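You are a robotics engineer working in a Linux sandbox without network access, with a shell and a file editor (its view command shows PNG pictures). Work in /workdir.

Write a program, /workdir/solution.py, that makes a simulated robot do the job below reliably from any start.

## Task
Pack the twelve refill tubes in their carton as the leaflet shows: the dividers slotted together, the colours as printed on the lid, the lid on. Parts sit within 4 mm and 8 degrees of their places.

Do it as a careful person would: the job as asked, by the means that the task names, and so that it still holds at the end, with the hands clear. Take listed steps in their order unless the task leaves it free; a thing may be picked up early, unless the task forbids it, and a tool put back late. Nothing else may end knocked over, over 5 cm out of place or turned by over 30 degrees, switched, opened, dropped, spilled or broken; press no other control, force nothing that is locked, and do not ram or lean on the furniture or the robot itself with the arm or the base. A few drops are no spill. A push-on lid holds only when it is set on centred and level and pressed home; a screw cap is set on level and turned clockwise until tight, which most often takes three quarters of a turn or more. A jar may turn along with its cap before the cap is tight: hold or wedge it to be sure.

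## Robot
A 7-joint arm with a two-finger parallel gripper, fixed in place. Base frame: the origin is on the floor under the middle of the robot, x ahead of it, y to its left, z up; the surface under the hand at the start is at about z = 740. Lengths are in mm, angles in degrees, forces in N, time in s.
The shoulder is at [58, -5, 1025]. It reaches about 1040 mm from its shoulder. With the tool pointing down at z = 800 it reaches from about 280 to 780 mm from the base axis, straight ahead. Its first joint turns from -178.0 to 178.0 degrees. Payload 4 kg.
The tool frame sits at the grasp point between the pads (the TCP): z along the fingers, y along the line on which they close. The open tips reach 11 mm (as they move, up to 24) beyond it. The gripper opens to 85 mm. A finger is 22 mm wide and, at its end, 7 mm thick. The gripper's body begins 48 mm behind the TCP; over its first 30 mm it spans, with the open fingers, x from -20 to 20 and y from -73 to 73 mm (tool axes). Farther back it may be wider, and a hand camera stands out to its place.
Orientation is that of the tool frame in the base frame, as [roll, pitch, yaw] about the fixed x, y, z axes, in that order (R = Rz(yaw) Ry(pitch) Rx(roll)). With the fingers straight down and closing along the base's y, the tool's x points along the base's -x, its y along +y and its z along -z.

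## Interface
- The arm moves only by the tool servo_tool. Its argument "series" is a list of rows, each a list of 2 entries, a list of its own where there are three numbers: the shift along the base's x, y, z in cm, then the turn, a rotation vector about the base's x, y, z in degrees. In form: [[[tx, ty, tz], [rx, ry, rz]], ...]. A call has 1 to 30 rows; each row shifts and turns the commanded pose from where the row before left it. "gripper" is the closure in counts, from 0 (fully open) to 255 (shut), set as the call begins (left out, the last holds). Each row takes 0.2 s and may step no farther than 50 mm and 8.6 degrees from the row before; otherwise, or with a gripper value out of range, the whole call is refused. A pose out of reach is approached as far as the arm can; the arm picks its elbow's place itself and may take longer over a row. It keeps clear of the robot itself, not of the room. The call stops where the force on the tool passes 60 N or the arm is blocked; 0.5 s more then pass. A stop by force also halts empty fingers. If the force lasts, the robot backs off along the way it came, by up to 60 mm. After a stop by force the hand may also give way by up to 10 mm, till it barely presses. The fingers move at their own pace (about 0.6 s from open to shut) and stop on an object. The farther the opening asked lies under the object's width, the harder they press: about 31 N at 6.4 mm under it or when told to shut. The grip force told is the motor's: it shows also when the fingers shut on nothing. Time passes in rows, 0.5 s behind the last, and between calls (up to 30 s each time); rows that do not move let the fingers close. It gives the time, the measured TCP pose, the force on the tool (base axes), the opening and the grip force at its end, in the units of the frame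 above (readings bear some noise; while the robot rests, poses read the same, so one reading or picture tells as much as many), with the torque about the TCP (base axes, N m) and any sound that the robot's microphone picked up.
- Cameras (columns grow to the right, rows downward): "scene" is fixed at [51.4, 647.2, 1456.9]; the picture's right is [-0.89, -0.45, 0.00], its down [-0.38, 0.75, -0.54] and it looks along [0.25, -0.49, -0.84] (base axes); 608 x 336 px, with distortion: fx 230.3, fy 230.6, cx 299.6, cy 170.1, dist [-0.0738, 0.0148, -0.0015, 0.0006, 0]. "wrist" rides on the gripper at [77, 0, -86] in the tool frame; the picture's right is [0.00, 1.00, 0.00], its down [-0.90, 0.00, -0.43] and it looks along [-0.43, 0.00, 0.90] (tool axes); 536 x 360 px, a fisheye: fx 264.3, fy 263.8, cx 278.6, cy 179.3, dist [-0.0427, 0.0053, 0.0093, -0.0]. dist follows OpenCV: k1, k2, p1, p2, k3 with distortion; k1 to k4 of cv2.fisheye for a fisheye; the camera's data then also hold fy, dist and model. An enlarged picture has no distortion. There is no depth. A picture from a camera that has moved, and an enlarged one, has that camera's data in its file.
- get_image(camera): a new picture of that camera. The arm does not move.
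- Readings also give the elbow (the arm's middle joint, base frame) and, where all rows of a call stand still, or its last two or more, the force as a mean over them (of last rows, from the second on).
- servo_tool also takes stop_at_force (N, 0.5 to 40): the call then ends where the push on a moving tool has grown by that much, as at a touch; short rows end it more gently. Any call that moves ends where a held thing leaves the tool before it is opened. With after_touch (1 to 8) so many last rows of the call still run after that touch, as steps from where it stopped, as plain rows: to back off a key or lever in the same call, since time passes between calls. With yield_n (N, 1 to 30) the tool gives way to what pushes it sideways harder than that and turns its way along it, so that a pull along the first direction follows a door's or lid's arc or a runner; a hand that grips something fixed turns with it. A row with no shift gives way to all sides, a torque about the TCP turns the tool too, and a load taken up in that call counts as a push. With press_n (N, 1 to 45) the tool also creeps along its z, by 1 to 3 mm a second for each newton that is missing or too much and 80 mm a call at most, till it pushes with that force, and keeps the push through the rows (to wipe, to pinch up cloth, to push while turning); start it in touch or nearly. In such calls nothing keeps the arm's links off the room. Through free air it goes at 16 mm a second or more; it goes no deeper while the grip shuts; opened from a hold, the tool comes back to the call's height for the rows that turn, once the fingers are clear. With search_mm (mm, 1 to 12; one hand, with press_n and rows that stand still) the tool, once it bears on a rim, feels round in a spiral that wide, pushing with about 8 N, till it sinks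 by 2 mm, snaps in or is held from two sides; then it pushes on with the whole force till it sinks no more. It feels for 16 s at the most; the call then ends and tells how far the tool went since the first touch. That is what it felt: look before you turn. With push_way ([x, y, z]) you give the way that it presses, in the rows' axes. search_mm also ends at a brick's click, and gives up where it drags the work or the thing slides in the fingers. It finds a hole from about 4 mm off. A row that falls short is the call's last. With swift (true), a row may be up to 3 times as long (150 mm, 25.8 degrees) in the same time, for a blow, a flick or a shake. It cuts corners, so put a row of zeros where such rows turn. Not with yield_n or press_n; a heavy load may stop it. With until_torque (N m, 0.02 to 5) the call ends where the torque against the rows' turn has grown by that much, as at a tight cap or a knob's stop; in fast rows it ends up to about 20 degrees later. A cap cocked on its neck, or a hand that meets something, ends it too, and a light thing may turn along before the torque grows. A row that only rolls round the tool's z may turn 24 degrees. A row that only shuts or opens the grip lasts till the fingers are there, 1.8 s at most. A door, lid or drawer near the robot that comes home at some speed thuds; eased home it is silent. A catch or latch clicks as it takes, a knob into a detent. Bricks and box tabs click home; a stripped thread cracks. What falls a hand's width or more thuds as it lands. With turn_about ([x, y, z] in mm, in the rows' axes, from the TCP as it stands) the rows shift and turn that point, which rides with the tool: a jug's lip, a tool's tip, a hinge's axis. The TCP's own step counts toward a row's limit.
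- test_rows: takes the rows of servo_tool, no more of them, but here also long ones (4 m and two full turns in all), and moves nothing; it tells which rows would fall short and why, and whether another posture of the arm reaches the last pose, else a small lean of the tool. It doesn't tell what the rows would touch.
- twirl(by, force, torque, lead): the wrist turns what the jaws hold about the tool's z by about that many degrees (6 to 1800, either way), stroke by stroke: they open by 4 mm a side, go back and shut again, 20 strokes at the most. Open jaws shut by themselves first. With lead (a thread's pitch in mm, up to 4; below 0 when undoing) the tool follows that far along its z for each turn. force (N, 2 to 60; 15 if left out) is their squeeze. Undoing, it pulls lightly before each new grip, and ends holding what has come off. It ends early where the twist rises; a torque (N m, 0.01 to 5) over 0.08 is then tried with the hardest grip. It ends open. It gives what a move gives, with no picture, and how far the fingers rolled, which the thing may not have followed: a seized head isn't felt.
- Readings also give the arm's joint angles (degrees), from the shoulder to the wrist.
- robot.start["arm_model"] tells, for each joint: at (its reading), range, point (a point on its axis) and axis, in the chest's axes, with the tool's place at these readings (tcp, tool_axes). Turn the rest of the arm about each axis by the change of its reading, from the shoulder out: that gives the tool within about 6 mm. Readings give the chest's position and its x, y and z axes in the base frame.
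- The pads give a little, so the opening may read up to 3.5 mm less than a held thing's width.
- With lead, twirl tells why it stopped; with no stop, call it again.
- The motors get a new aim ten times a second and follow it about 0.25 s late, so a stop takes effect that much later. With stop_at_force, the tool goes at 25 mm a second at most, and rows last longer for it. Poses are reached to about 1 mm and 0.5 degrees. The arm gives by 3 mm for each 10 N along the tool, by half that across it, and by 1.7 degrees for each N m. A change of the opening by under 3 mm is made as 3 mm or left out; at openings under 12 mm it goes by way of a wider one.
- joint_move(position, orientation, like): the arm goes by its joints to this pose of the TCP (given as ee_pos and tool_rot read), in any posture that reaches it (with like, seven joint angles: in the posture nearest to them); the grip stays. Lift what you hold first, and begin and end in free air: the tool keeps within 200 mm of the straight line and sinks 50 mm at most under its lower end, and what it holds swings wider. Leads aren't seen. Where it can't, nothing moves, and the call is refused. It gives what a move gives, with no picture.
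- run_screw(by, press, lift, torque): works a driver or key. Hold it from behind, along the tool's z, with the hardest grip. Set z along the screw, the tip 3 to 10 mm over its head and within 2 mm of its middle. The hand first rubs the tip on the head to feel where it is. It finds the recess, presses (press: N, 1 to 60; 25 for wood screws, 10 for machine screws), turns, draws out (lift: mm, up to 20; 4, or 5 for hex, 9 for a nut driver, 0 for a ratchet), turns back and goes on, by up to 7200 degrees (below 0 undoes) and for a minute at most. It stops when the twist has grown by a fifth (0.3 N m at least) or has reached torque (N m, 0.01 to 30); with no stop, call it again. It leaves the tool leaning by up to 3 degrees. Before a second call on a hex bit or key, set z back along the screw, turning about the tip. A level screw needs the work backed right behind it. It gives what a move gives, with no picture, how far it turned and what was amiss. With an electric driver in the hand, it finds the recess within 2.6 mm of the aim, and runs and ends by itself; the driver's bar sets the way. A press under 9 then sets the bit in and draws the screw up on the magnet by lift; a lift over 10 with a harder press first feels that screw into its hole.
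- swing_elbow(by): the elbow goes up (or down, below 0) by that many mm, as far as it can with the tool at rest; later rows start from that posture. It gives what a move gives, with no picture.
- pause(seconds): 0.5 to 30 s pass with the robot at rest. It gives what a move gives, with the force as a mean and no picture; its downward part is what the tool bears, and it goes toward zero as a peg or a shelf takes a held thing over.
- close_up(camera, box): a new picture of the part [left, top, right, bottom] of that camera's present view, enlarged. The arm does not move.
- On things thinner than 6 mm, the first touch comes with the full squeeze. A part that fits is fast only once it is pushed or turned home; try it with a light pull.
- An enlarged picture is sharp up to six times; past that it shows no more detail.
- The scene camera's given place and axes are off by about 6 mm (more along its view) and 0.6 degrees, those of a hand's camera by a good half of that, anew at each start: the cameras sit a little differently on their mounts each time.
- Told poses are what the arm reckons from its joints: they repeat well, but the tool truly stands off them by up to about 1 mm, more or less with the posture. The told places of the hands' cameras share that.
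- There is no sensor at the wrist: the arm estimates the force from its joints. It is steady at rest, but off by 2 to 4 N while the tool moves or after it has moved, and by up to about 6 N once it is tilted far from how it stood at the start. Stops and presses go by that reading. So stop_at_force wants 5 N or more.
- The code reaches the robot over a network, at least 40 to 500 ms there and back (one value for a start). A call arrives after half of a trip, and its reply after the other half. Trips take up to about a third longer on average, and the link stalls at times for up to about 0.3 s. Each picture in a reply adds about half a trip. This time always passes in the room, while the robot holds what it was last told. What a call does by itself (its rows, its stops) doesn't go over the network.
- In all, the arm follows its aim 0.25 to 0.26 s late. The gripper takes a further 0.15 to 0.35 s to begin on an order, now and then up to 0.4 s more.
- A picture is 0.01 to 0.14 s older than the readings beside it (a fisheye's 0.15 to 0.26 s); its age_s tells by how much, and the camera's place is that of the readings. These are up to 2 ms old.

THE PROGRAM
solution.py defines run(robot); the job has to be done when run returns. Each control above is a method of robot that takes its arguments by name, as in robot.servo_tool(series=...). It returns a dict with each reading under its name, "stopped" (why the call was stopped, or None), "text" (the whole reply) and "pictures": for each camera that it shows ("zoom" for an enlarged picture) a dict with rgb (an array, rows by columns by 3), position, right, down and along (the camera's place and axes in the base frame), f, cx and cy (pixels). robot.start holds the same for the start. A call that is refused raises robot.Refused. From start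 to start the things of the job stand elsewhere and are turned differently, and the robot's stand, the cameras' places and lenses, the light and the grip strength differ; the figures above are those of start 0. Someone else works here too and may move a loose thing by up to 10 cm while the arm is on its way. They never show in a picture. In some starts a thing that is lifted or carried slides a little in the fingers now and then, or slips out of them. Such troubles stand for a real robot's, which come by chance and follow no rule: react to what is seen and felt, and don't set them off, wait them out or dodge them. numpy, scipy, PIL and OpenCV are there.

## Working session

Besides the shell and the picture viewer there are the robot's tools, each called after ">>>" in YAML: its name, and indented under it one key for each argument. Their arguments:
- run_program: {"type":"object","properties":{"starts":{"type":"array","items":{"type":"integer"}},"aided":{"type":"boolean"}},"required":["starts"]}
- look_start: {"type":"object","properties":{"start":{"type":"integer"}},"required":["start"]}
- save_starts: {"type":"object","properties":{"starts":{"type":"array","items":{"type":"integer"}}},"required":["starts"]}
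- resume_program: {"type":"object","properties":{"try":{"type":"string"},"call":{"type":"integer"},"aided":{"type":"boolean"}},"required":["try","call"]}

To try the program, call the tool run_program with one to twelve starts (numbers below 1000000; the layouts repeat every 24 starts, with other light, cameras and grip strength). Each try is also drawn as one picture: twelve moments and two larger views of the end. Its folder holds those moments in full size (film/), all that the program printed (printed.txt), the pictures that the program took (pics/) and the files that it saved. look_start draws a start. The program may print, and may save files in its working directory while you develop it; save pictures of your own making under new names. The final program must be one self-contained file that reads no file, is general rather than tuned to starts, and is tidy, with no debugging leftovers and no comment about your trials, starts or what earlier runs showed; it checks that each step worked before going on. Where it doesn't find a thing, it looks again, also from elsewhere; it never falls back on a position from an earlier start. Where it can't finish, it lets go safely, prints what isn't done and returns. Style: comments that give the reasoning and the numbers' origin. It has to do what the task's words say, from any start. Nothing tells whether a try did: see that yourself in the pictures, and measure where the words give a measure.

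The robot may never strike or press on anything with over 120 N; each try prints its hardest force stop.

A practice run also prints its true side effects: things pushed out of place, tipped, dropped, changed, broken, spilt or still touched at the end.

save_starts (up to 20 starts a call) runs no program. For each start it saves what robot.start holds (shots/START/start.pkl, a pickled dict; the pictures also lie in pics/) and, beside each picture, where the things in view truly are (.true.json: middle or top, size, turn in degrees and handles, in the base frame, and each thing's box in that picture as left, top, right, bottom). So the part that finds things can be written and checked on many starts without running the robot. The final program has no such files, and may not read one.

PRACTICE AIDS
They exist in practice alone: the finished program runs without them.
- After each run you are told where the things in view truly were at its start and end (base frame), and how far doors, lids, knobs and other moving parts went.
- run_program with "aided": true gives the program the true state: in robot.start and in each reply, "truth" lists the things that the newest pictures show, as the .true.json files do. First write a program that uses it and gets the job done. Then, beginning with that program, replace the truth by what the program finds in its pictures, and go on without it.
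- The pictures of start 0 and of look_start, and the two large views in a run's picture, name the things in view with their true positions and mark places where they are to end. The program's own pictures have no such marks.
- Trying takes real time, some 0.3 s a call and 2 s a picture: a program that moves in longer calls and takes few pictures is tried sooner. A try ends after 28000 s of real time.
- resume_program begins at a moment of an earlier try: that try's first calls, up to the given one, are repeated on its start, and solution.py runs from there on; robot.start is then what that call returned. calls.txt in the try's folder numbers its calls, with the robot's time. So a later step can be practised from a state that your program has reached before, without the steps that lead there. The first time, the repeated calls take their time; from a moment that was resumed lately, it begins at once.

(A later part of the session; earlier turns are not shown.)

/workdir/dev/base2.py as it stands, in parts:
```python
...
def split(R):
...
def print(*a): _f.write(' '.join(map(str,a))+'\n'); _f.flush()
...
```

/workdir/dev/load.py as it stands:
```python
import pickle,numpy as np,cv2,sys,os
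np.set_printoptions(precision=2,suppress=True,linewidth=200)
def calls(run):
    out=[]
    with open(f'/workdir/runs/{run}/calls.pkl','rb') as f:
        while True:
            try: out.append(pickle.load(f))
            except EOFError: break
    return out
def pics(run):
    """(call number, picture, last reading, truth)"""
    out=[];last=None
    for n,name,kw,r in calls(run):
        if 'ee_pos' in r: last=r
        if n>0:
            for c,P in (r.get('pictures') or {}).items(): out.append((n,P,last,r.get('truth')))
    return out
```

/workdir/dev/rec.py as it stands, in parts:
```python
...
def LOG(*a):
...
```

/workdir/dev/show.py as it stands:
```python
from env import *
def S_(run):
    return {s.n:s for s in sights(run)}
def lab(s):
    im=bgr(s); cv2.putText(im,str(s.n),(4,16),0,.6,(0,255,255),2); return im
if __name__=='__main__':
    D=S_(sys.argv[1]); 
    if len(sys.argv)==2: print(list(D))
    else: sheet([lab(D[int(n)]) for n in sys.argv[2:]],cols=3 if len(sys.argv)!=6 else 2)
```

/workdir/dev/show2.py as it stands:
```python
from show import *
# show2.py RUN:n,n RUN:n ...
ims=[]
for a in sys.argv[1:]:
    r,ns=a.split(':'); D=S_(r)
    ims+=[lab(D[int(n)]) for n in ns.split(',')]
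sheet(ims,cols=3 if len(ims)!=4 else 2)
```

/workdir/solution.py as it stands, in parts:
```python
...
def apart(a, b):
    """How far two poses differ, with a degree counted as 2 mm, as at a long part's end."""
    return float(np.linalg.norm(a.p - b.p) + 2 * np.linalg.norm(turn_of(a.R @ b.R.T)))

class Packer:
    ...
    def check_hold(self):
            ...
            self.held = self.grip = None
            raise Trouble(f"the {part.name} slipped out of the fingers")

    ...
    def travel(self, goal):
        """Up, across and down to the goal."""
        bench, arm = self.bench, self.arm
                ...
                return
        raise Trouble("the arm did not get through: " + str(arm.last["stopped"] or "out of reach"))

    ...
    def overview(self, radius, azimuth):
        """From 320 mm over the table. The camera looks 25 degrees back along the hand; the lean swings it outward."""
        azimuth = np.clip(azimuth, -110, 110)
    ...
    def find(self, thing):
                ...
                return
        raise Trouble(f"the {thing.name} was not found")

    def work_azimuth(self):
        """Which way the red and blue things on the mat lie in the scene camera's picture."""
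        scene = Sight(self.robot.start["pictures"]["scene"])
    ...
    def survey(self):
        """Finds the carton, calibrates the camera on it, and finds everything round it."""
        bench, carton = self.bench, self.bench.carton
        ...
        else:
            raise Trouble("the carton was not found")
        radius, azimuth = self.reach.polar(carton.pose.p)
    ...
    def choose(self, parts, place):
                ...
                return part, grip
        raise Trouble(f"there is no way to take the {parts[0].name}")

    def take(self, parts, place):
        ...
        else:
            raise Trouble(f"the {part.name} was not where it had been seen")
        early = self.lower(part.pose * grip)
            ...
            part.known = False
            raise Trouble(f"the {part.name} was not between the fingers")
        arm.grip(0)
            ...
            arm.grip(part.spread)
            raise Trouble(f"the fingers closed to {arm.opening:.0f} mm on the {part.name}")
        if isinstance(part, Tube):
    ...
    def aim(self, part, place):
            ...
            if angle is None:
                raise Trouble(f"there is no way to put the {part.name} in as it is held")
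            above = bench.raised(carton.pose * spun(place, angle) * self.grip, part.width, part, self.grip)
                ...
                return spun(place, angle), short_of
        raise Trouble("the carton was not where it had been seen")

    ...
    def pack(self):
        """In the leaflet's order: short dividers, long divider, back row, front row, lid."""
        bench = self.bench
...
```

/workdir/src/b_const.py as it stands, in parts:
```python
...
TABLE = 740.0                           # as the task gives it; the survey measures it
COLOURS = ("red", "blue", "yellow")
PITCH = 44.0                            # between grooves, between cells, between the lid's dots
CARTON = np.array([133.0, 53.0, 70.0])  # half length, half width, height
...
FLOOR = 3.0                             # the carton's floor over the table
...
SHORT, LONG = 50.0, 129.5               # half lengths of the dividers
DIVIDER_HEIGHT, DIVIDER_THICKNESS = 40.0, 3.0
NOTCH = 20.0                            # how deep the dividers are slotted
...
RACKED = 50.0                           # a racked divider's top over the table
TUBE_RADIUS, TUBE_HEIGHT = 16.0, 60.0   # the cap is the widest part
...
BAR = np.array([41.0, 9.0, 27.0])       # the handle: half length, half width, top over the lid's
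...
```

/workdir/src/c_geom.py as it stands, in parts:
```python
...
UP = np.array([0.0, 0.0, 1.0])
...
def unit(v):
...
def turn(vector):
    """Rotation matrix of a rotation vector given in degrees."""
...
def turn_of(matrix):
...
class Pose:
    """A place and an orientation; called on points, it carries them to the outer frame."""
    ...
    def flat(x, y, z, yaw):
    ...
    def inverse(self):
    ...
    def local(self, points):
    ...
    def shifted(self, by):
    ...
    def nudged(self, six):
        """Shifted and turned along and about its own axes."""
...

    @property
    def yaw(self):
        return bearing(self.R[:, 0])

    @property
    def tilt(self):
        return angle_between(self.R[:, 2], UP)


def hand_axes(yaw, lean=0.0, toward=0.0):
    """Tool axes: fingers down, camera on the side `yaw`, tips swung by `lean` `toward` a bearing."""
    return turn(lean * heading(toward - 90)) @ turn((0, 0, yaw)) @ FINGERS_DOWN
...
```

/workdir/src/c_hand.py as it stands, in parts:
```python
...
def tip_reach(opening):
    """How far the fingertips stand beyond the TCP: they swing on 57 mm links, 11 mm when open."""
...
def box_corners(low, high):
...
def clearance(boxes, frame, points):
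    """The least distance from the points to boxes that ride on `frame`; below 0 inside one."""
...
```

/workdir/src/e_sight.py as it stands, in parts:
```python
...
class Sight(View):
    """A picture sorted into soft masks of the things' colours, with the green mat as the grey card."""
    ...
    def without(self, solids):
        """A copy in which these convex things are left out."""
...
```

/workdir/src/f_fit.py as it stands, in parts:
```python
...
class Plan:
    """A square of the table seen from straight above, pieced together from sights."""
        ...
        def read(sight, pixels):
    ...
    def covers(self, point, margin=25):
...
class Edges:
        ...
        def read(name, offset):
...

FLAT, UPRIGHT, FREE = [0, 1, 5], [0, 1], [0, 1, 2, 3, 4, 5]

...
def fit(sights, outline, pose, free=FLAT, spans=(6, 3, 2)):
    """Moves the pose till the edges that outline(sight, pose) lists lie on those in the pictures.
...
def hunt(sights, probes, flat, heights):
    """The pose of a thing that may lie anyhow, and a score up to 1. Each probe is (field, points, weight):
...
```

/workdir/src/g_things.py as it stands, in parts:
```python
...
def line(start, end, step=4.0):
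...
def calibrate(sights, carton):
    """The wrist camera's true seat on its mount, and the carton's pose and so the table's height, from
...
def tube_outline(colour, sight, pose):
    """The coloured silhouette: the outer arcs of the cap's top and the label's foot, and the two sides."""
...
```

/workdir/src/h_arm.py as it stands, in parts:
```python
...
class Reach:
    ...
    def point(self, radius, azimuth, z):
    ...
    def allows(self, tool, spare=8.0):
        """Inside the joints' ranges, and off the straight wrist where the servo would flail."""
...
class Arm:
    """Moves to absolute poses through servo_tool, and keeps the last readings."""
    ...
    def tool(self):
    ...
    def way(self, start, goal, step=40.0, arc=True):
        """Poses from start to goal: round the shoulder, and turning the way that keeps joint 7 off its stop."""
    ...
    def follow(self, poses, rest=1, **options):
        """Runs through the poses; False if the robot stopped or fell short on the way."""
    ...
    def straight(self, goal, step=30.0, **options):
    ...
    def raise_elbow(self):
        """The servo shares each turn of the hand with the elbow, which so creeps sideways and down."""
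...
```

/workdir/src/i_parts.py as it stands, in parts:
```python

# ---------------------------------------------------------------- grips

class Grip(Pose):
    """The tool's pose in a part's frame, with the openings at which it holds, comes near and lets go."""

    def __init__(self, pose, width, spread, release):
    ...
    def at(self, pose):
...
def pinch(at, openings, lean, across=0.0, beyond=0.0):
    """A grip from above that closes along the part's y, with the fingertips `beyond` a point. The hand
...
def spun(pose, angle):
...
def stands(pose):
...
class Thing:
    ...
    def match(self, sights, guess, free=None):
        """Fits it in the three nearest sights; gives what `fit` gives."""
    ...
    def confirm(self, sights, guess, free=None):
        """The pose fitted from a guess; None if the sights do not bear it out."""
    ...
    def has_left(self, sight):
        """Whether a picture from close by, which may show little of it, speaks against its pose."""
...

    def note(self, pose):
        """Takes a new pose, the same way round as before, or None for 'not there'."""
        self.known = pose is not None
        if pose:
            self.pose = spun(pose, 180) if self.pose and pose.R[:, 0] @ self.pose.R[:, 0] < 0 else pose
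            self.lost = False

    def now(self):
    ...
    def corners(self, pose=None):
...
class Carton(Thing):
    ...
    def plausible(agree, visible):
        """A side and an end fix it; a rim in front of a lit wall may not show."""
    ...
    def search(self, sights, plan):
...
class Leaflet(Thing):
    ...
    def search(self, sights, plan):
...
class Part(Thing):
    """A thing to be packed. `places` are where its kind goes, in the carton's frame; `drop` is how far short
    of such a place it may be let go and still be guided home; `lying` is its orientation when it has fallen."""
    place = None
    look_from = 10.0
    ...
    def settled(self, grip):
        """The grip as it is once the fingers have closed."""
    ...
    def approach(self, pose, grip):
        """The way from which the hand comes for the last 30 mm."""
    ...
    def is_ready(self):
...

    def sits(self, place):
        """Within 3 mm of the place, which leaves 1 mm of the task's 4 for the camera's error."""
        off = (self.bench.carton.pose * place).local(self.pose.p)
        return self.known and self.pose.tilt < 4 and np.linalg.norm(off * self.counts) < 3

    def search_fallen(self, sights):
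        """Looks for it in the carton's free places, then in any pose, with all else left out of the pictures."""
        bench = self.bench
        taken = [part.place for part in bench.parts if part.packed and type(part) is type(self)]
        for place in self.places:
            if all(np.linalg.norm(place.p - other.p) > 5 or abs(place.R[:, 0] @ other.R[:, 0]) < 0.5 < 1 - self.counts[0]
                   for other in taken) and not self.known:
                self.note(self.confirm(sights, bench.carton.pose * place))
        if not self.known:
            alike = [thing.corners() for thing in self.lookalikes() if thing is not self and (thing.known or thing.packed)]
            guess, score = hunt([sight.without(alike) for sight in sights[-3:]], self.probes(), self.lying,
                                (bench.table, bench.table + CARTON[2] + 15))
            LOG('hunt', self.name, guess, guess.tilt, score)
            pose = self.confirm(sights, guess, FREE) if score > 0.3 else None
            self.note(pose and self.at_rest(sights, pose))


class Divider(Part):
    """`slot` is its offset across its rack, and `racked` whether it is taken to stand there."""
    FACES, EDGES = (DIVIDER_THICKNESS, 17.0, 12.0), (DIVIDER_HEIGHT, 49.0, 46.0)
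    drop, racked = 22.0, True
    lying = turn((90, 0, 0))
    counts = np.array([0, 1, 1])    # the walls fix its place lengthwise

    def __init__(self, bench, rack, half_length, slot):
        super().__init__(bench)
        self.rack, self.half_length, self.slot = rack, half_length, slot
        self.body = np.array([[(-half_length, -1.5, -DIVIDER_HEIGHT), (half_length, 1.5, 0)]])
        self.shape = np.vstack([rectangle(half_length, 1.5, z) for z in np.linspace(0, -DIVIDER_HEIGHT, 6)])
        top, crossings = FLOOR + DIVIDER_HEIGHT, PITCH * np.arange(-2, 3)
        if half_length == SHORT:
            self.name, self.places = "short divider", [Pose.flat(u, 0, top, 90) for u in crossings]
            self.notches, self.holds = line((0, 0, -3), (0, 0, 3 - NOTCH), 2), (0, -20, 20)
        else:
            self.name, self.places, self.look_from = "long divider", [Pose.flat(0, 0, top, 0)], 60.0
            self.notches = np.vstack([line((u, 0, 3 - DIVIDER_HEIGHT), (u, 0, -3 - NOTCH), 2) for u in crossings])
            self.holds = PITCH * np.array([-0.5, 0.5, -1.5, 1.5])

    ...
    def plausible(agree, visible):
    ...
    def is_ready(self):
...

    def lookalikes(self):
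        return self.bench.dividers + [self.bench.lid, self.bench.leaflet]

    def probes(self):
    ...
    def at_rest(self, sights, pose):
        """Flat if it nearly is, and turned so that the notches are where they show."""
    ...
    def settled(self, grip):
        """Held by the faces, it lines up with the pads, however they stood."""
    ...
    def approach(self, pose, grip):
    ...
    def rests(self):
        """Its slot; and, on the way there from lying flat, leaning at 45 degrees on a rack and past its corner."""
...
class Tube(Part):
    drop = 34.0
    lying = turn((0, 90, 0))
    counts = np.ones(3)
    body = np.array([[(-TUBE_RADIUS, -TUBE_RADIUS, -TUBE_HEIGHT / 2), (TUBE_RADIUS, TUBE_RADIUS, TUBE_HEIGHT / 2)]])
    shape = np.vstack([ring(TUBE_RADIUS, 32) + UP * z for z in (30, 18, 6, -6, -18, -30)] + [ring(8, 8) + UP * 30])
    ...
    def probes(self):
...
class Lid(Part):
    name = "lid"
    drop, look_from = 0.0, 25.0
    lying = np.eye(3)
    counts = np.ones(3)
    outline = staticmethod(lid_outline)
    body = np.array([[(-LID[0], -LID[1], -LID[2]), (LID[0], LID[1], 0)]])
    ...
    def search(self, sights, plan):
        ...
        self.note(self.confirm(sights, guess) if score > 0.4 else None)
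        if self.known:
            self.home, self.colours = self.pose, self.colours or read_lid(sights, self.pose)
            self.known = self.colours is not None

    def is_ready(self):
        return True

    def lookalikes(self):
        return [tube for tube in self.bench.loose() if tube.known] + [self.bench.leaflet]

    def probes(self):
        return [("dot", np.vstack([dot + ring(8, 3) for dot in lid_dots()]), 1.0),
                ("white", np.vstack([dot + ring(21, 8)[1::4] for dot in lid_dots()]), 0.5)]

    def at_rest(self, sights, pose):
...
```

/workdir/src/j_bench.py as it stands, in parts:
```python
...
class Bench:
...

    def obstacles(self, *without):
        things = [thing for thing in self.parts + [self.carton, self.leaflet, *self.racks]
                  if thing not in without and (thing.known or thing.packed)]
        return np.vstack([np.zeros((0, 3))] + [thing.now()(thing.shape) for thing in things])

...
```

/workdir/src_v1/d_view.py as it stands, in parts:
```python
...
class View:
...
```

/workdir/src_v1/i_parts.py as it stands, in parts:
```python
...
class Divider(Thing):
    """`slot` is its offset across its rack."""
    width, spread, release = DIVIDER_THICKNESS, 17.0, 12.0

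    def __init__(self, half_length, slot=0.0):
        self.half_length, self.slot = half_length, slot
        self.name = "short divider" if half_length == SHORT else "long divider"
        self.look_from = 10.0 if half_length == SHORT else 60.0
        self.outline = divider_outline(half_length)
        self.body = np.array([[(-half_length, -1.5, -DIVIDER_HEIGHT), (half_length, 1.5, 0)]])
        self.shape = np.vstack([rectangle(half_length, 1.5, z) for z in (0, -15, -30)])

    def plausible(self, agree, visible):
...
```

```bash
cd /workdir; for r in 015_start0 015_start5 015_start18; do grep LIFT runs/$r/log.txt | awk '{gsub(/[\[\]]/," "); if ($7>3 || $5>3 || $5<-3) print}' ; done; for r in 014_start0 014_start5 014_start4 014_start23 014_start1 014_start22; do (cd dev; python3 slide.py $r); done; cd dev; python3 show2.py 015_start0:7,11,92 015_start5:7,42,29
```

```text
LIFT 0 True 31.2   0.39 -0.22 10.14  0
LIFT 5 True 31.2   2.72 -0.45  7.34  1
LIFT 10 True 31.5  -1.06  0.49 22.24  0
LIFT 18 True 31.5  -0.97 -0.17 21.24  0
LIFT 25 True 31.2  -0.08 -0.06  3.84  0
LIFT 30 True 31.2   1.81 -0.35  9.94  0
LIFT 33 True 31.2  -0.06  0.44 10.34  1
LIFT 35 True 31.2  1.3  0.39 8.34  1
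LIFT 3 False 0.00   0.33 -0.25 67.84  0
LIFT 5 True 31.7   0.74 -0.52 23.04  0
LIFT 16 True 31.7   1.12 -1.29 18.94  2
LIFT 20 True 31.7   7.36 -0.7  34.94  1
LIFT 24 True 31.7  -0.58 -0.03 22.04  0
LIFT 2 True 31.4  -0.12 -0.29  3.84  0
LIFT 15 True 31.4  -0.64  0.03 11.84  1
LIFT 25 True 31.7   6.31 -0.11 22.24  0
LIFT 29 True 31.4   1.63  0.03 10.64  0
014_start0 31:short [0,0,0] t0 | 46:short [1,0,0] t0 | 61:short [0,0,1] t0 | 76:short [0,0,1] t0 | 91:short [0,0,0] t1 | 106:long  [1,0,0] t0 | 121:red t [0,-1,0] t1 | 138:blue  [0,-1,0] t0 | 161:yello - | 176:yello [0,0,0] t0 | 181:yello [-5,1,-12] t10 | 196:red t - | 211:blue  [0,-1,1] t0 | 215:blue  [0,-1,1] t0 | 219:blue  [0,-2,0] t0 | 223:blue  [0,-1,0] t0 | 241:blue  [0,-1,0] t0 | 265:blue  - | 280:red t [0,-1,0] t0 | 296:yello [0,1,0] t0 | 311:yello [1,0,0] t0 | 326:blue  [1,0,1] t0 | 341:red t [0,0,1] t0 | 356:lid -
014_start5 30:short [0,0,-1] t0 | 45:short [0,0,-1] t0 | 60:short [0,-1,0] t0 | 75:short [0,-1,-1] t0 | 90:short [0,-1,0] t0 | 105:long  [0,0,-1] t0
014_start4 31:short [0,0,-1] t0 | 46:short [0,0,0] t0 | 61:short [0,0,0] t0 | 76:short [1,0,-1] t0 | 91:short [0,0,0] t0 | 106:long  [0,0,-1] t0 | 110:long  [-1,0,0] t0 | 114:long  [0,1,-1] t0 | 118:long  [0,0,-1] t0 | 134:long  [1,1,0] t0 | 138:long  [1,0,-1] t0 | 142:long  [1,0,0] t0 | 146:long  [1,1,-1] t0 | 162:long  [0,0,0] t0 | 166:long  [0,0,-1] t0 | 170:long  [0,0,0] t1 | 174:long  [0,0,-1] t0 | 191:long  [1,0,0] t0 | 195:long  [1,0,0] t0 | 199:long  [1,0,0] t0 | 203:long  [0,0,0] t0 | 220:long  [1,0,-1] t0 | 224:long  [1,0,-1] t0 | 228:long  [1,0,-1] t0 | 232:long  [0,0,0] t0
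014_start23 
014_start1 31:short [0,0,-1] t0 | 46:short [0,0,-1] t0 | 61:short [1,0,-1] t0 | 76:short [0,0,-1] t0 | 91:short [0,-1,-1] t0 | 107:long  [0,0,-1] t0 | 122:red t [-1,0,0] t0 | 137:blue  [0,0,-1] t0 | 152:yello [1,-1,-1] t0 | 167:yello [-1,0,-1] t0 | 182:red t [1,0,0] t0 | 197:blue  [-1,-1,-1] t0 | 214:blue  - | 229:red t - | 244:yello - | 259:yello [0,-1,-1] t0 | 274:blue  [-1,-1,-1] t0 | 289:red t [0,0,-1] t1
014_start22 30:short [0,0,0] t0 | 45:short [1,-1,1] t0 | 60:short [0,-1,0] t0 | 75:short [0,-1,1] t0 | 90:short [1,-1,0] t0 | 105:long  [0,-1,1] t0 | 120:red t - | 124:red t - | 141:blue  [1,0,-1] t0 | 156:yello - | 171:yello [0,0,0] t0 | 176:yello [-6,0,-15] t10 | 181:yello [-7,0,-15] t8 | 200:yello [0,-1,0] t0 | 205:yello [-6,0,-18] t11 | 220:red t [1,0,0] t0 | 235:blue  - | 252:blue  [-1,-1,-1] t0 | 267:red t [0,-1,0] t1 | 282:yello [0,-1,0] t0 | 297:yello [0,-1,1] t0 | 312:blue  [1,0,0] t0 | 327:red t [-2,0,0] t0
```

View /workdir/tmp/a.png

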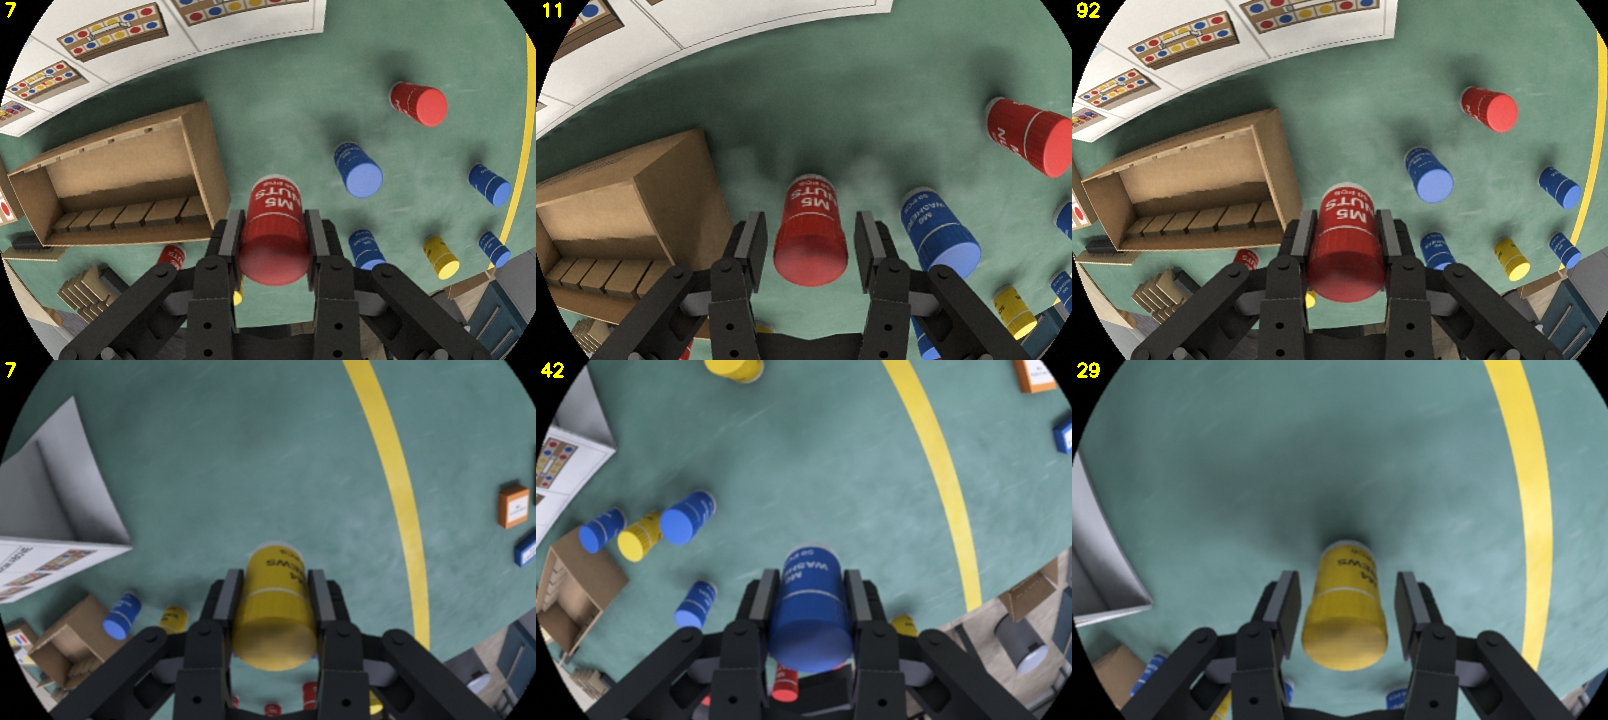

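```bash
cd /workdir/dev; cat > t9.py <<'E'
from show import *
import env
for r in ('015_start0','015_start5','015_start18'):
    D=S_(r)
    rows=[]
    for n,s in D.items():
        if not 28<s.opening<33: continue
        b=s.tool((0,0,tip_reach(32)-10))
        t=min([t for t in s.truth if 'refill tube' in t['name']],key=lambda t:np.linalg.norm(np.array(t['centre'])-b))
        rows.append((n,s,b,np.array(t['centre']),t['name'].split()[0]))
    def ft(s,b,col):
        out=[]
        for dz in (0,11,22,33):
            p,a,v=fit([s],lambda s,p:tube_outline(col,s,p),Pose(b-UP*dz),[0,1,2],(10,4,2))
            out.append((a.sum()/max(v.sum(),1),p,a,v))
        return max(out,key=lambda o:o[0])
    E=[]
    for n,s,b,c,col in rows:
        q,p,a,v=ft(s,b,col)
        e=(p.p-c)@s.tool.R; E.append(e)
    E=np.array(E); m=np.median(E,0)
    print(r,'median',m,'sd',(E-m).std(0))
    for (n,s,b,c,col),e in zip(rows,E):
        d=(c-b)@s.tool.R
        if d[2]>3 or np.abs(e-m).max()>1.5: print(n,col,'slide',d,'err',e-m,ft(s,b,col)[2:])
E
python3 t9.py
```

```text
015_start0 median [-2.26 -2.19  3.12] sd [0.36 0.38 2.89]
7 red slide [ 0.39 -0.26 10.14] err [0.01 0.41 0.04] (array([11, 16,  3]), array([12, 16,  4]))
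54 red slide [ 2.72 -0.45  7.34] err [ 0.1   0.08 -0.07] (array([10, 16,  2]), array([11, 16,  4]))
101 red slide [-1.06  0.43 22.24] err [ 0.61 -0.55 -0.59] (array([12, 16,  5]), array([12, 16,  6]))
121 red slide [ 0.47 -0.16 -0.56] err [ -0.62   0.56 -17.43] (array([ 0, 11,  0]), array([ 0, 13,  0]))
176 red slide [-1.09 -0.18 21.23] err [ 0.15  0.16 -0.23] (array([12, 16,  5]), array([12, 16,  6]))
242 red slide [-0.14 -0.06  3.84] err [ 0.41  0.1  -0.28] (array([10, 15,  3]), array([10, 15,  4]))
289 red slide [ 1.77 -0.22  9.94] err [-0.22  0.16  0.01] (array([10, 16,  2]), array([11, 16,  4]))
318 red slide [-0.02  0.61 10.33] err [-0.18 -0.74  0.52] (array([11, 16,  3]), array([11, 16,  4]))
337 red slide [1.26 0.36 8.34] err [-0.22  0.19 -0.03] (array([10, 16,  2]), array([11, 16,  4]))
015_start5 median [ 2.07 -1.41 -2.72] sd [1.49 0.45 8.5 ]
7 yellow slide [-1.16  0.26  0.43] err [-0.37 -0.7   1.65] (array([ 0, 15,  2]), array([ 1, 15,  2]))
16 yellow slide [-1.07  0.43 -0.06] err [-1.52 -0.9   2.66] (array([ 0, 15,  3]), array([ 1, 15,  3]))
25 yellow slide [-1.72  0.17 -1.15] err [  7.87  -0.34 -45.82] (array([0, 7, 0]), array([0, 7, 0]))
51 blue slide [ 0.49 -0.52 23.04] err [ 1.22  0.37 -2.81] (array([ 9, 15,  6]), array([11, 15,  7]))
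155 blue slide [ 1.35 -1.12 18.94] err [ 0.01 -0.27 -1.19] (array([ 5, 15,  5]), array([10, 15,  6]))
193 blue slide [ 7.2  -0.98 34.96] err [  2.51   0.88 -23.12] (array([ 0, 10,  6]), array([ 9, 15,  7]))
232 blue slide [-0.83  0.04 22.03] err [ 1.29 -0.32 -2.68] (array([ 8, 13,  4]), array([11, 15,  6]))
015_start18 median [-1.96  0.24  1.07] sd [0.55 0.35 0.98]
25 blue slide [-0.03 -0.29  3.84] err [ 0.05  0.28 -0.25] (array([ 0, 15,  1]), array([ 7, 16,  2]))
45 blue slide [ 0.16 -0.19 -1.96] err [-0.36 -0.19  1.69] (array([ 0, 15,  0]), array([ 0, 16,  0]))
148 blue slide [-0.6   0.12 11.84] err [ 0.44  0.   -2.61] (array([ 8, 14,  2]), array([11, 16,  3]))
241 blue slide [ 6.37 -0.14 22.23] err [ 1.12  0.08 -2.95] (array([ 8, 14,  7]), array([10, 15,  8]))
279 blue slide [ 1.67 -0.06 10.64] err [ 1.19 -0.27 -1.95] (array([ 8, 15,  3]), array([11, 16,  3]))
```

```bash
cd /workdir && python3 - <<'E'
import re
def sub(path, a, b, n=1):
    s=open(path).read(); assert a in s,(path,a); open(path,'w').write(s.replace(a,b,n))
P='src/i_parts.py'
sub(P,'''    """A thing to be packed. `places` are where its kind goes, in the carton's frame; `drop` is how far short
    of such a place it may be let go and still be guided home; `lying` is its orientation when it has fallen."""
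''','''    """A thing to be packed. `places` are where its kind goes, in the carton's frame, and `play` how far off
    it can be while in one. The fingers may be made to let go `drop` short of it, and a touch that comes
    earlier than `leeway` means that it has missed. `lying` is its orientation when it has fallen."""
''')
sub(P,'''    def sits(self, place):
        """Within 3 mm of the place, which leaves 1 mm of the task's 4 for the camera's error."""
        off = (self.bench.carton.pose * place).local(self.pose.p)
        return self.known and self.pose.tilt < 4 and np.linalg.norm(off * self.counts) < 3

    def search_fallen(self, sights):
        """Looks for it in the carton's free places, then in any pose, with all else left out of the pictures."""
        bench = self.bench
        taken = [part.place for part in bench.parts if part.packed and type(part) is type(self)]
        for place in self.places:
            if all(np.linalg.norm(place.p - other.p) > 5 or abs(place.R[:, 0] @ other.R[:, 0]) < 0.5 < 1 - self.counts[0]
                   for other in taken) and not self.known:
                self.note(self.confirm(sights, bench.carton.pose * place))
''','''    def off(self, place):
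        return np.abs((self.bench.carton.pose * place).local(self.pose.p))

    def sits(self, place):
        return self.known and self.pose.tilt < 3 and (self.off(place) < self.play).all()

    def in_hand(self, sight, believed):
        """Where it is in the fingers, if a picture tells that better than the way it was taken."""
        return None

    def best_match(self, sight, guesses, free):
        pose, agree, visible = max((self.match([sight], guess, free) for guess in guesses), key=lambda m: m[1].sum())
        return pose if self.plausible(agree, visible) else None

    def search_fallen(self, sights):
        """Looks for it in the carton's free places, then in any pose, with all else left out of the pictures."""
        bench = self.bench
        for place in self.places:
            if not self.known and not bench.packed_at(place):
                self.note(self.confirm(sights, bench.carton.pose * place))
''')
sub(P,'''    """`slot` is its offset across its rack, and `racked` whether it is taken to stand there."""
    FACES, EDGES = (DIVIDER_THICKNESS, 17.0, 12.0), (DIVIDER_HEIGHT, 49.0, 46.0)
    drop, racked = 22.0, True
    lying = turn((90, 0, 0))
    counts = np.array([0, 1, 1])    # the walls fix its place lengthwise

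    def __init__(self, bench, rack, half_length, slot):
        super().__init__(bench)
        self.rack, self.half_length, self.slot = rack, half_length, slot
''','''    """`slot` is its offset across its rack."""
    FACES, EDGES = (DIVIDER_THICKNESS, 17.0, 12.0), (DIVIDER_HEIGHT, 49.0, 46.0)
    SHORT_PLACES = [Pose.flat(u, 0, FLOOR + DIVIDER_HEIGHT, 90) for u in PITCH * np.arange(-2, 3)]
    play = (20, 3, 3)           # the walls fix it lengthwise, and hide its ends
    drop, leeway = 22.0, 30.0   # on a groove's mouth it would stop 40 short
    lying = turn((90, 0, 0))

    def __init__(self, bench, rack, half_length, slot):
        super().__init__(bench)
        self.rack, self.half_length, self.slot = rack, half_length, slot
''')
sub(P,'''        top, crossings = FLOOR + DIVIDER_HEIGHT, PITCH * np.arange(-2, 3)
        if half_length == SHORT:
            self.name, self.places = "short divider", [Pose.flat(u, 0, top, 90) for u in crossings]
''','''        if half_length == SHORT:
            self.name, self.places = "short divider", self.SHORT_PLACES
''')
sub(P,'''"long divider", [Pose.flat(0, 0, top, 0)], 60.0
            self.notches = np.vstack([line((u, 0, 3 - DIVIDER_HEIGHT), (u, 0, -3 - NOTCH), 2) for u in crossings])
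''','''"long divider", [Pose(UP * (FLOOR + DIVIDER_HEIGHT))], 60.0
            self.notches = np.vstack([line((u, 0, 3 - DIVIDER_HEIGHT), (u, 0, -3 - NOTCH), 2) for u in PITCH * np.arange(-2, 3)])
''')
sub(P,'''    def note(self, pose):
        super().note(pose)
        if pose:
            self.racked = stands(pose) and abs(pose.p[2] - self.bench.table - RACKED) < 3
        if pose and self.racked:
''','''    @property
    def racked(self):
        """Unless it has been taken out, or was seen elsewhere."""
        if self.packed or self.lost or self is self.bench.held:
            return False
        return not self.pose or stands(self.pose) and abs(self.pose.p[2] - self.bench.table - RACKED) < 3

    def note(self, pose):
        super().note(pose)
        if pose and self.racked:
''')
sub(P,'''    drop = 34.0
    lying = turn((0, 90, 0))
    counts = np.ones(3)
''','''    play = (7, 7, 3)
    drop, leeway = 34.0, 36.0   # on the dividers it would stop 40 short
    lying = turn((0, 90, 0))
''')
sub(P,'''    def lookalikes(self):
        return [tube for tube in self.bench.tubes if''','''    def in_hand(self, sight, believed):
        """Only after a clear slide: the cap is in the hand's shadow, and a fit without it strays by 3 mm."""
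        pose = self.best_match(sight, [believed.shifted(-UP * slide) for slide in SLIDES], SHIFT)
        return pose if pose and believed.p[2] - pose.p[2] > 7 else None

    def lookalikes(self):
        return [tube for tube in self.bench.tubes if''')
sub(P,'''    drop, look_from = 0.0, 25.0
    lying = np.eye(3)
    counts = np.ones(3)
''','''    play = (4, 4, 2.5)
    drop, leeway, look_from = 0.0, 4.0, 25.0
    lying = np.eye(3)
''')
sub(P,'''    def lookalikes(self):
        return [tube for tube in self.bench.loose() if''','''    def in_hand(self, sight, believed):
        """It may have slid, and its bar may have turned square with pads that leaned."""
        closing = believed.R.T @ sight.tool.R[:, 1]
        bar = Pose(UP * (BAR[2] - 5))
        square = believed * bar.nudged([0, 0, 0, np.degrees(np.arctan(closing[2] / closing[1])), 0, 0]) * bar.inverse()
        return self.best_match(sight, [pose.shifted(-UP * slide) for pose in (believed, square) for slide in SLIDES[:3]], FREE)

    def lookalikes(self):
        return [tube for tube in self.bench.loose() if''')
sub('src/f_fit.py','FLAT, UPRIGHT, FREE = [0, 1, 5], [0, 1], [0, 1, 2, 3, 4, 5]','FLAT, UPRIGHT, SHIFT, FREE = [0, 1, 5], [0, 1], [0, 1, 2], [0, 1, 2, 3, 4, 5]')
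sub(P,'''# ---------------------------------------------------------------- grips
''','''# ---------------------------------------------------------------- grips

SLIDES = (0, 11, 22, 33)    # first guesses at how far a part has slid down the 37 mm long pads

''')
B='src/j_bench.py'
sub(B,'''    def obstacles(self, *without):
        things = [thing for thing in self.parts + [self.carton, self.leaflet, *self.racks]
                  if thing not in without and (thing.known or thing.packed)]
''','''    def packed_at(self, place):
        return any(part.packed and part.place is place for part in self.parts)

    def obstacles(self, *without):
        """Points on all else; a thing that is missed in a picture may yet be where it was."""
        things = [thing for thing in self.parts + [self.carton, self.leaflet, *self.racks]
                  if thing.pose and not thing.lost and thing not in (self.held, *without)]
''')
E
cat > src/k_job.py <<'E'


# ---------------------------------------------------------------- the job

class Trouble(Exception):
    """A step went wrong in a way that looking and trying again may mend."""


class Impasse(Exception):
    """Nothing is left to try."""


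def apart(a, b):
    """How far two poses differ, with a degree counted as 2 mm, as at a long part's end."""
    return float(np.linalg.norm(a.p - b.p) + 2 * np.linalg.norm(turn_of(a.R @ b.R.T)))


class Packer:
    # Overviews as (radius from the shoulder, azimuth from the carton): a near and a far ring, then the fringe.
    OVERVIEWS = ((340, 0), (340, 40), (540, 35), (540, 0), (540, -35), (340, -40))
    FRINGE = ((440, -20), (440, 20), (440, -65), (440, 60), (620, -35), (620, 30), (300, -75), (300, 70))

    def __init__(self, robot):
        self.robot, self.arm = robot, Arm(robot)
        self.reach = self.arm.reach
        self.bench = Bench(self.reach)
        self.mount, self.mat = np.zeros(6), None

    # ---- moving

    def holds(self, grip):
        """The pads give, and a tube that hangs by its cap's edge reads thinner still."""
        return max(grip.width - 7, 1.2) < self.arm.opening < grip.width + 5

    def load(self):
        """Where the held part is taken to be."""
        return self.arm.tool * self.bench.grip.inverse()

    def check_hold(self):
        """The fingers close up on a part that slips out, and the move ends there."""
        bench, part = self.bench, self.bench.held
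        if part and not self.holds(bench.grip):
            part.pose, part.lost = self.load(), True
            bench.held = bench.grip = None
            raise Trouble(f"the {part.name} slipped out of the fingers")

    def travel(self, goal):
        """Up, across and down to the goal."""
        bench, arm = self.bench, self.arm
        for _ in range(3):
            start, end = (bench.lifted(tool, arm.opening) for tool in (arm.tool, goal))
            poses = bench.way_across(arm, start, end)
            if start.p[2] > arm.tool.p[2] + 1:
                poses = arm.way(arm.tool, start, 20.0, arc=False) + poses
            if end.p[2] > goal.p[2] + 1:
                poses += arm.way(end, goal, arc=False)
            arrived = arm.follow(poses)
            self.check_hold()
            arm.raise_elbow()
            if arrived:
                return
        raise Trouble("the arm did not get through: " + str(arm.last["stopped"] or "out of reach"))

    def feel(self, *goals):
        """Lines up over the first goal and feels its way through them at 20 mm/s; gives how far short it ended.
        8 N is clear of the 4 N by which the force reading strays."""
        arm = self.arm
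        arm.straight(Pose((*goals[0].p[:2], arm.tool.p[2]), goals[0].R))
        self.check_hold()
        legs = zip((arm.tool,) + goals, goals)
        arm.follow([pose for start, end in legs for pose in arm.way(start, end, 4.0, arc=False)], stop_at_force=8)
        self.check_hold()
        return float(np.linalg.norm(arm.tool.p - goals[-1].p))

    def rise(self, back=UP):
        """Backs off 20 mm, then goes up to where it passes over everything."""
        arm = self.arm
        clear = arm.tool.shifted(20 * back)
        arm.follow(arm.way(arm.tool, clear, 10.0, arc=False)
                   + arm.way(clear, self.bench.lifted(clear, arm.opening), 15.0, arc=False))
        self.check_hold()

    def let_go(self, pose):
        """Opens just enough, and leaves the part to be looked at in the pose it was meant to have."""
        bench, part, grip = self.bench, self.bench.held, self.bench.grip
        self.arm.grip(grip.release)
        bench.held = bench.grip = None
        part.pose, part.known = pose, False
        self.rise(part.approach(pose, grip))

    # ---- looking

    def look(self):
        picture = self.robot.get_image(camera="wrist")["pictures"]["wrist"]
        sight = Sight(picture, self.arm.tool, self.arm.opening, self.mat).remount(self.mount)
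        self.mat = sight.mat
        return sight

    def past_load(self, sight):
        part = self.bench.held
        return sight.without([self.load()(1.05 * box_corners(*part.body[0]))]) if part else sight

    def overview(self, radius, azimuth):
        """From 320 mm over the table. The camera looks 25 degrees back along the hand; the lean swings it outward."""
        azimuth = np.clip(azimuth, -110, 110)
        axes = hand_axes(azimuth, np.interp(radius, (340, 540), (8, 35)), azimuth)
        self.travel(Pose(self.reach.point(radius, azimuth, self.bench.table + 320), axes))
        return self.past_load(self.look())

    def look_round(self, point):
        """Three close sights of a point, from its left, its front and its right."""
        radius, azimuth = self.reach.polar(point)
        sights = []
        for yaw, lean, back in ((-80, 0, 30), (0, 20, 50), (80, 0, 30)):
            spot = self.reach.point(np.clip(radius, 410, 640) - back, azimuth, self.bench.table + 185)
            self.travel(Pose(spot, hand_axes(azimuth + yaw, lean, azimuth)))
            sights.append(self.look())
        return sights

    def watch_tubes(self, sights, point):
        """Brings the loose tubes round a point up to date, for they may have been moved into the way."""
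        plan = Plan(point, 130)
        for colour in COLOURS:
            for tube in self.bench.loose(colour)[:1]:
                tube.search(sights, plan)

    def find(self, thing):
        """Looks from over the thing's last place, then from ever farther overviews, till it is seen. A part
        that is not found as it should stand is taken to have fallen, and the round is made once more."""
        bench = self.bench
        azimuth = self.reach.polar(bench.carton.pose.p)[1]
        spots = [(radius, azimuth + by) for radius, by in self.FRINGE + self.OVERVIEWS]
        if thing.pose:
            radius, toward = self.reach.polar(thing.pose.p)
            spots.sort(key=lambda spot: np.linalg.norm(self.reach.point(spot[0] + 90, spot[1], 0) - thing.pose.p))
            spots[:0] = [(np.clip(radius - 110, 320, 620), toward + by) for by in (-7, 7)]
        for _ in range(2):
            sights = []
            for radius, toward in spots:
                sights.append(self.overview(radius, toward))
                if thing.lost and len(sights) < 2:
                    continue
                thing.search(sights[-4:], Plan(self.reach.point(radius + 130, toward, 0), 450, 2.5))
                if thing.lost:
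                    thing.search_fallen(sights[-3:], self.look_round)
                if thing.known:
                    return
            thing.lost = isinstance(thing, Part)
        raise Impasse(f"the {thing.name} was not found")

    def work_azimuth(self):
        """Which way the red and blue things on the mat lie in the scene camera's picture."""
        scene = Sight(self.robot.start["pictures"]["scene"])
        on_mat = cv2.blur(scene.fields["mat"], (25, 25)) > 0.3
        rows, columns = np.nonzero(on_mat & (np.maximum(scene.fields["red"], scene.fields["blue"]) > 0.7))
        polar = map(self.reach.polar, scene.on_level(np.column_stack([columns, rows]), TABLE + TUBE_HEIGHT / 2))
        near = [azimuth for radius, azimuth in polar if 300 < radius < 950 and abs(azimuth) < 110]
        return float(np.percentile(near, 75) if len(near) > 20 else self.reach.polar(self.arm.tool.p)[1])

    def survey(self):
        """Finds the carton, calibrates the camera on it, and finds everything round it."""
        bench, carton = self.bench, self.bench.carton
        sights = []
        for azimuth in self.work_azimuth() + np.array([0, 35, -35, 70, -70, 105, -105]):
            sights.append(self.overview(430, azimuth))
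            carton.search(sights, Plan(self.reach.point(600, azimuth, 0), 450, 2.5))
            if carton.known:
                break
        else:
            raise Impasse("the carton was not found")
        azimuth = self.reach.polar(carton.pose.p)[1]
        sights += [self.overview(radius, azimuth + by) for radius, by in self.OVERVIEWS]
        middle = self.reach.point(600, azimuth, 0)
        bench.leaflet.search(sights, Plan(middle, 500, 4.0))
        sights += self.look_round(carton.pose.p)
        self.mount, carton.pose = calibrate(sights, carton.pose)
        bench.table = carton.pose.p[2]
        sights = [sight.remount(self.mount) for sight in sights]
        LOG('mount', self.mount, carton.pose, fit(sights, carton_outline, carton.pose)[1:])
        plan = Plan(middle, 600, 2.5)
        bench.note_bare_mat(sights, plan)
        for thing in [bench.lid, *bench.racks] + bench.tubes[::4]:
            thing.search(sights, plan)
        LOG('unknown', [part.name for part in bench.parts if not part.known])
        if not bench.lid.known:
            self.find(bench.lid)

    # ---- taking and putting

    def choose(self, parts, place):
        """A part and a grip for it, and whether it can go straight to the place or has to be set down on the way."""
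        bench = self.bench
        # Far parts are held askew, which the carton's middle leaves more room for than its ends.
        order = 1 if abs(place.p[0]) > 2.2 * PITCH else -1
        known = sorted((part for part in parts if part.known), key=lambda part: order * self.reach.polar(part.pose.p)[0])
        strays = [part for part in known if not part.is_ready() or bench.carton.covers(part.pose.p)]
        for group in (strays, known):
            for part in group:
                grip = part.is_ready() and bench.plan(part, part.pose, [bench.carton.pose * place], part.drop)
                if grip:
                    return part, grip, True
            for part in group:
                for targets, drop in bench.rests(part):
                    grip = bench.plan(part, part.pose, targets, drop)
                    if grip:
                        return part, grip, False
        raise Impasse(f"there is no way to take the {parts[0].name}")

    def take(self, part, grip):
        """Looks at the part from above and again between the fingers, and closes them."""
        bench, arm = self.bench, self.arm
        if abs(arm.opening - grip.spread) > 2:
            arm.grip(grip.spread)
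        self.travel(bench.way_in(part, part.pose, grip)[0])
        sights, expected = [self.look()], part.pose
        self.watch_tubes(sights, expected.p)
        if part.is_ready():
            part.note(part.confirm(sights, part.pose))
        if not part.known or apart(part.pose, expected) > 10:
            raise Trouble(f"the {part.name} was not where it had been seen")
        _, near, tool = bench.way_in(part, part.pose, grip)
        if bench.room(tool, grip.spread, bench.around(part)) < -0.5:
            raise Trouble(f"something stood too near the {part.name}")
        if self.feel(near, tool) > 3 or part.has_left(self.look()):
            fault = f"the {part.name} was not between the fingers"
        else:
            arm.grip(0)
            if self.holds(grip):
                bench.held, bench.grip, part.known = part, part.settled(grip.at(part.pose.inverse() * arm.tool)), False
                return
            fault = f"the fingers closed to {arm.opening:.0f} mm on the {part.name}"
            arm.grip(grip.spread)
        part.known, part.lost = False, not part.is_ready()
        self.rise(part.approach(part.pose, grip))
        raise Trouble(fault)

    def viewpoints(self, above):
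        """Where to see the carton from. Over its place a part may leave neither end in view; the lid hides it
        all, but from 150 mm aside and some way on the camera sees both sides and an end."""
        bench = self.bench
        ahead = unit(above.R[:, 0] * (1, 1, 0))
        if bench.held is bench.lid:
            aside = min((bench.carton.pose.R[:, 1] * v for v in (-150, 150)), key=lambda v: self.reach.polar(above.p + v)[0])
            spots = [above.shifted(aside + ahead * u + UP * 20) for u in (50, 90, 10)]
        else:
            spots = [above] + [above.shifted(ahead * u + UP * 20) for u in (70, -70)]
        return [spot for spot in spots if self.reach.allows(spot, 3)] or [above]

    def aim(self, part, place):
        """Brings the held part near its place, and looks at both. Gives the pose that it is to have, and how
        far short of that the fingers have to let go."""
        bench, carton = self.bench, self.bench.carton
        for _ in range(4):
            if not carton.known:
                self.find(carton)
            _, target, height = bench.best_put(part, bench.grip, [carton.pose * place], part.drop)
            if not target:
                raise Trouble(f"there is no way to put the {part.name} in as it is held")
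            sights, expected, grip = [], carton.pose, bench.grip
            for spot in self.viewpoints(bench.raised(target * grip, grip.width, part, grip)):
                self.travel(spot)
                sight = self.look()
                LOG('HELD', self.robot.n, part.name, self.load())
                seen = part.in_hand(sight, self.load())
                if seen:
                    LOG('in hand', self.load().local(seen.p), turn_of(self.load().R.T @ seen.R))
                    bench.grip = grip.at(seen.inverse() * self.arm.tool)
                sights.append(self.past_load(sight))
                carton.note(carton.confirm(sights, expected))
                if carton.known:
                    break
            if carton.known and apart(carton.pose, expected) < 8 and apart(bench.grip, grip) < 8:
                return carton.pose * expected.inverse() * target, height
        raise Trouble("the carton was not where it had been seen")

    def put(self, part, place):
        bench, arm, carton = self.bench, self.arm, self.bench.carton
        target, height = self.aim(part, place)
        goal = target * bench.grip
        # Aiming 1.5 mm low makes sure that a part which can reach the floor does.
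        self.feel(goal.shifted(UP * (height - 1.5)))
        if part is bench.lid and not arm.last["stopped"]:
            arm.straight(goal.shifted(-UP * 4), step=2.0, stop_at_force=8)
        left = arm.tool.p[2] - goal.p[2]
        LOG('left', part.name, height, left)
        if part is bench.lid and left < part.leeway:
            # 25 N takes it home; the arm gives 7.5 mm under that.
            arm.straight(goal.shifted(-UP * 12), step=2.0, stop_at_force=17)
            self.check_hold()
        if left > part.leeway or carton.has_left(self.past_load(self.look())):
            carton.known = False
            self.rise()
            raise Trouble(f"the {part.name} missed its place, {left:.0f} mm short of home")
        self.let_go(target)
        if isinstance(part, Divider) and left > 3:
            self.tamp(part, goal)
        sights = [self.look()]
        if part is not bench.lid:
            carton.note(carton.confirm(sights, carton.pose) or carton.pose)
        part.note(part.confirm(sights, target, FREE if part is bench.lid else None))
        part.lost = not part.known
        LOG('placed', part.known and (carton.pose * place).local(part.pose.p))

    def tamp(self, divider, goal):
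        """Presses a divider that was let go early home with the shut fingertips."""
        grip = divider.pose.inverse() * goal
        self.arm.grip(0)
        tips = pinch((0, 0, 0), (0, 0, 0), 0)
        tool = divider.pose * spun(Pose(), 0 if grip.R[0, 0] > 0 else 180) * tips
        self.travel(self.bench.raised(tool, 0))
        left = self.feel(tool.shifted(-UP * 2)) - 2
        LOG('tamped', left)
        self.rise()

    def set_down(self):
        """Puts the held part on the best of its resting places, else where it was taken."""
        bench, part, grip = self.bench, self.bench.held, self.bench.grip
        options = (bench.best_put(part, grip, targets, drop) for targets, drop in bench.rests(part))
        _, target, height = next((option for option in options if option[1]), (0, part.pose, 0.0))
        LOG('SET DOWN', part.name, target, height)
        self.travel(bench.raised(target * grip, grip.width, part, grip))
        self.watch_tubes([self.past_load(self.look())], target.p)
        if isinstance(part, Tube) and clearance(part.body, target, bench.obstacles()) < 0:
            raise Trouble(f"the spot for the {part.name} was taken")
        left = self.feel((target * grip).shifted(UP * (height - 1.5)))
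        LOG('left', left)
        self.let_go(target)
        part.note(part.confirm([self.look()], target) if stands(target) else None)
        part.lost = not part.known

    def install(self, parts, place):
        """Brings one of these parts to the place; after a mishap it takes stock and goes on from there."""
        bench = self.bench
        parts = [part for part in parts if not part.packed]
        for _ in range(12):
            try:
                if bench.held:
                    self.set_down()
                for part in parts:
                    if not part.known and (part.pose or not any(other.known for other in parts)):
                        self.find(part)
                    if part.sits(place):
                        part.packed, part.place = True, place
                        return
                part, grip, direct = self.choose(parts, place)
                LOG('TAKE', part.name, part.pose, direct)
                self.take(part, grip)
                self.rise()
                if direct:
                    self.put(part, place)
            except Trouble as trouble:
                print("Again:", trouble)
        raise Impasse(f"a {parts[0].name} would not go in")

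    def centre(self, tube):
        """Slides a tube that stands off the middle of its cell there, if the fingers have room."""
        bench = self.bench
        target = bench.carton.pose * tube.place
        tube.packed = False
        grip = bench.plan(tube, tube.pose, [target], 0.0)
        if grip:
            self.take(tube, grip)
            self.arm.straight((target * bench.grip).shifted(UP), step=2.0)
            self.let_go(target)
        tube.packed = True

    def inspect(self):
        """Looks at all tubes before the lid hides them. 3 mm leaves 1 of the task's 4 to the camera's error."""
        bench, carton = self.bench, self.bench.carton
        sights = self.look_round(carton.pose.p)
        carton.note(carton.confirm(sights, carton.pose))
        if not carton.known:
            self.find(carton)
            sights = self.look_round(carton.pose.p)
        for tube in bench.tubes:
            tube.note(tube.confirm(sights, tube.now()))
            tube.packed = tube.sits(tube.place)
        LOG('inspect', [np.round(tube.off(tube.place)[:2], 1).tolist() if tube.known else None for tube in bench.tubes])
        for tube in bench.tubes:
            if tube.packed and np.linalg.norm(tube.off(tube.place)) > 3:
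                self.centre(tube)

    def pack(self):
        """In the leaflet's order: short dividers, long divider, back row, front row, lid."""
        bench = self.bench
        self.survey()
        for parts in (bench.dividers[:-1], bench.dividers[-1:]):
            for place in parts[0].places:
                self.install(parts, place)
        away = bench.carton.pose.R[:, 1] @ (bench.carton.pose.p - self.reach.shoulder)
        cells = sorted(zip(Tube.places, bench.lid.colours), key=lambda cell: -away * cell[0].p[1])
        for _ in range(3):
            for place, colour in cells:
                if not bench.packed_at(place):
                    self.install(bench.loose(colour), place)
            self.inspect()
            if not bench.loose():
                break
        else:
            raise Impasse("the tubes would not stay in their cells")
        self.install([bench.lid], Lid.places[0])

    def withdraw(self):
        """Sets down what is still held and takes the hand well clear."""
        if self.bench.held:
            self.set_down()
        self.rise()
        self.arm.straight(self.arm.tool.shifted(UP * 40))


def run(robot):
    packer = Packer(robot)
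    for step in (packer.pack, packer.withdraw):
        try:
            step()
        except (Trouble, Impasse, robot.Refused) as reason:
            print("Stopped:", reason)
    left = [part.name for part in packer.bench.parts if not part.packed]
    print("Not packed: " + ", ".join(left) if left else "Packed.")
E
python3 - <<'E'
def sub(path, a, b, n=1):
    s=open(path).read(); assert a in s,(path,a); open(path,'w').write(s.replace(a,b,n))
P='/workdir/src/i_parts.py'
sub(P,'''    def search_fallen(self, sights):
        """Looks for it in the carton's free places, then in any pose, with all else left out of the pictures."""
''','''    def search_fallen(self, sights, look_round):
        """Looks for it in the carton's free places, then in any pose, with all else left out of the pictures,
        and once more from close by."""
''')
sub(P,'''        if not self.known:
            alike = [thing.corners() for thing in self.lookalikes() if thing is not self and (thing.known or thing.packed)]
            guess, score = hunt([sight.without(alike) for sight in sights[-3:]], self.probes(), self.lying,
                                (bench.table, bench.table + CARTON[2] + 15))
            LOG('hunt', self.name, guess, guess.tilt, score)
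            pose = self.confirm(sights, guess, FREE) if score > 0.3 else None
            self.note(pose and self.at_rest(sights, pose))
''','''        if self.known:
            return
        alike = [thing.corners() for thing in self.lookalikes() if thing is not self and (thing.known or thing.packed)]
        for close in (False, True):
            guess, score = hunt([sight.without(alike) for sight in sights], self.probes(), self.lying,
                                (bench.table, bench.table + CARTON[2] + 15))
            LOG('hunt', self.name, guess, guess.tilt, score)
            if score < 0.3:
                return
            if not close:
                sights = look_round(guess.p)
        pose = self.confirm(sights, guess, FREE)
        self.note(pose and self.at_rest(sights, pose))
''')
E
sh dev/build.sh; grep -h "grip=255" runs/014_start0/log.txt | awk '{print $0}' | grep -o " w [0-9.]*" | tr '\n' ' '
```

```text
built
 w 2.7  w 2.7  w 2.7  w 2.7  w 2.7  w 2.7  w 31.5  w 31.9  w 31.5  w 31.5  w 31.9  w 31.9  w 31.9  w 31.9  w 31.5  w 31.5  w 31.9  w 31.9  w 31.9  w 31.5  w 31.9  w 16.3 
```

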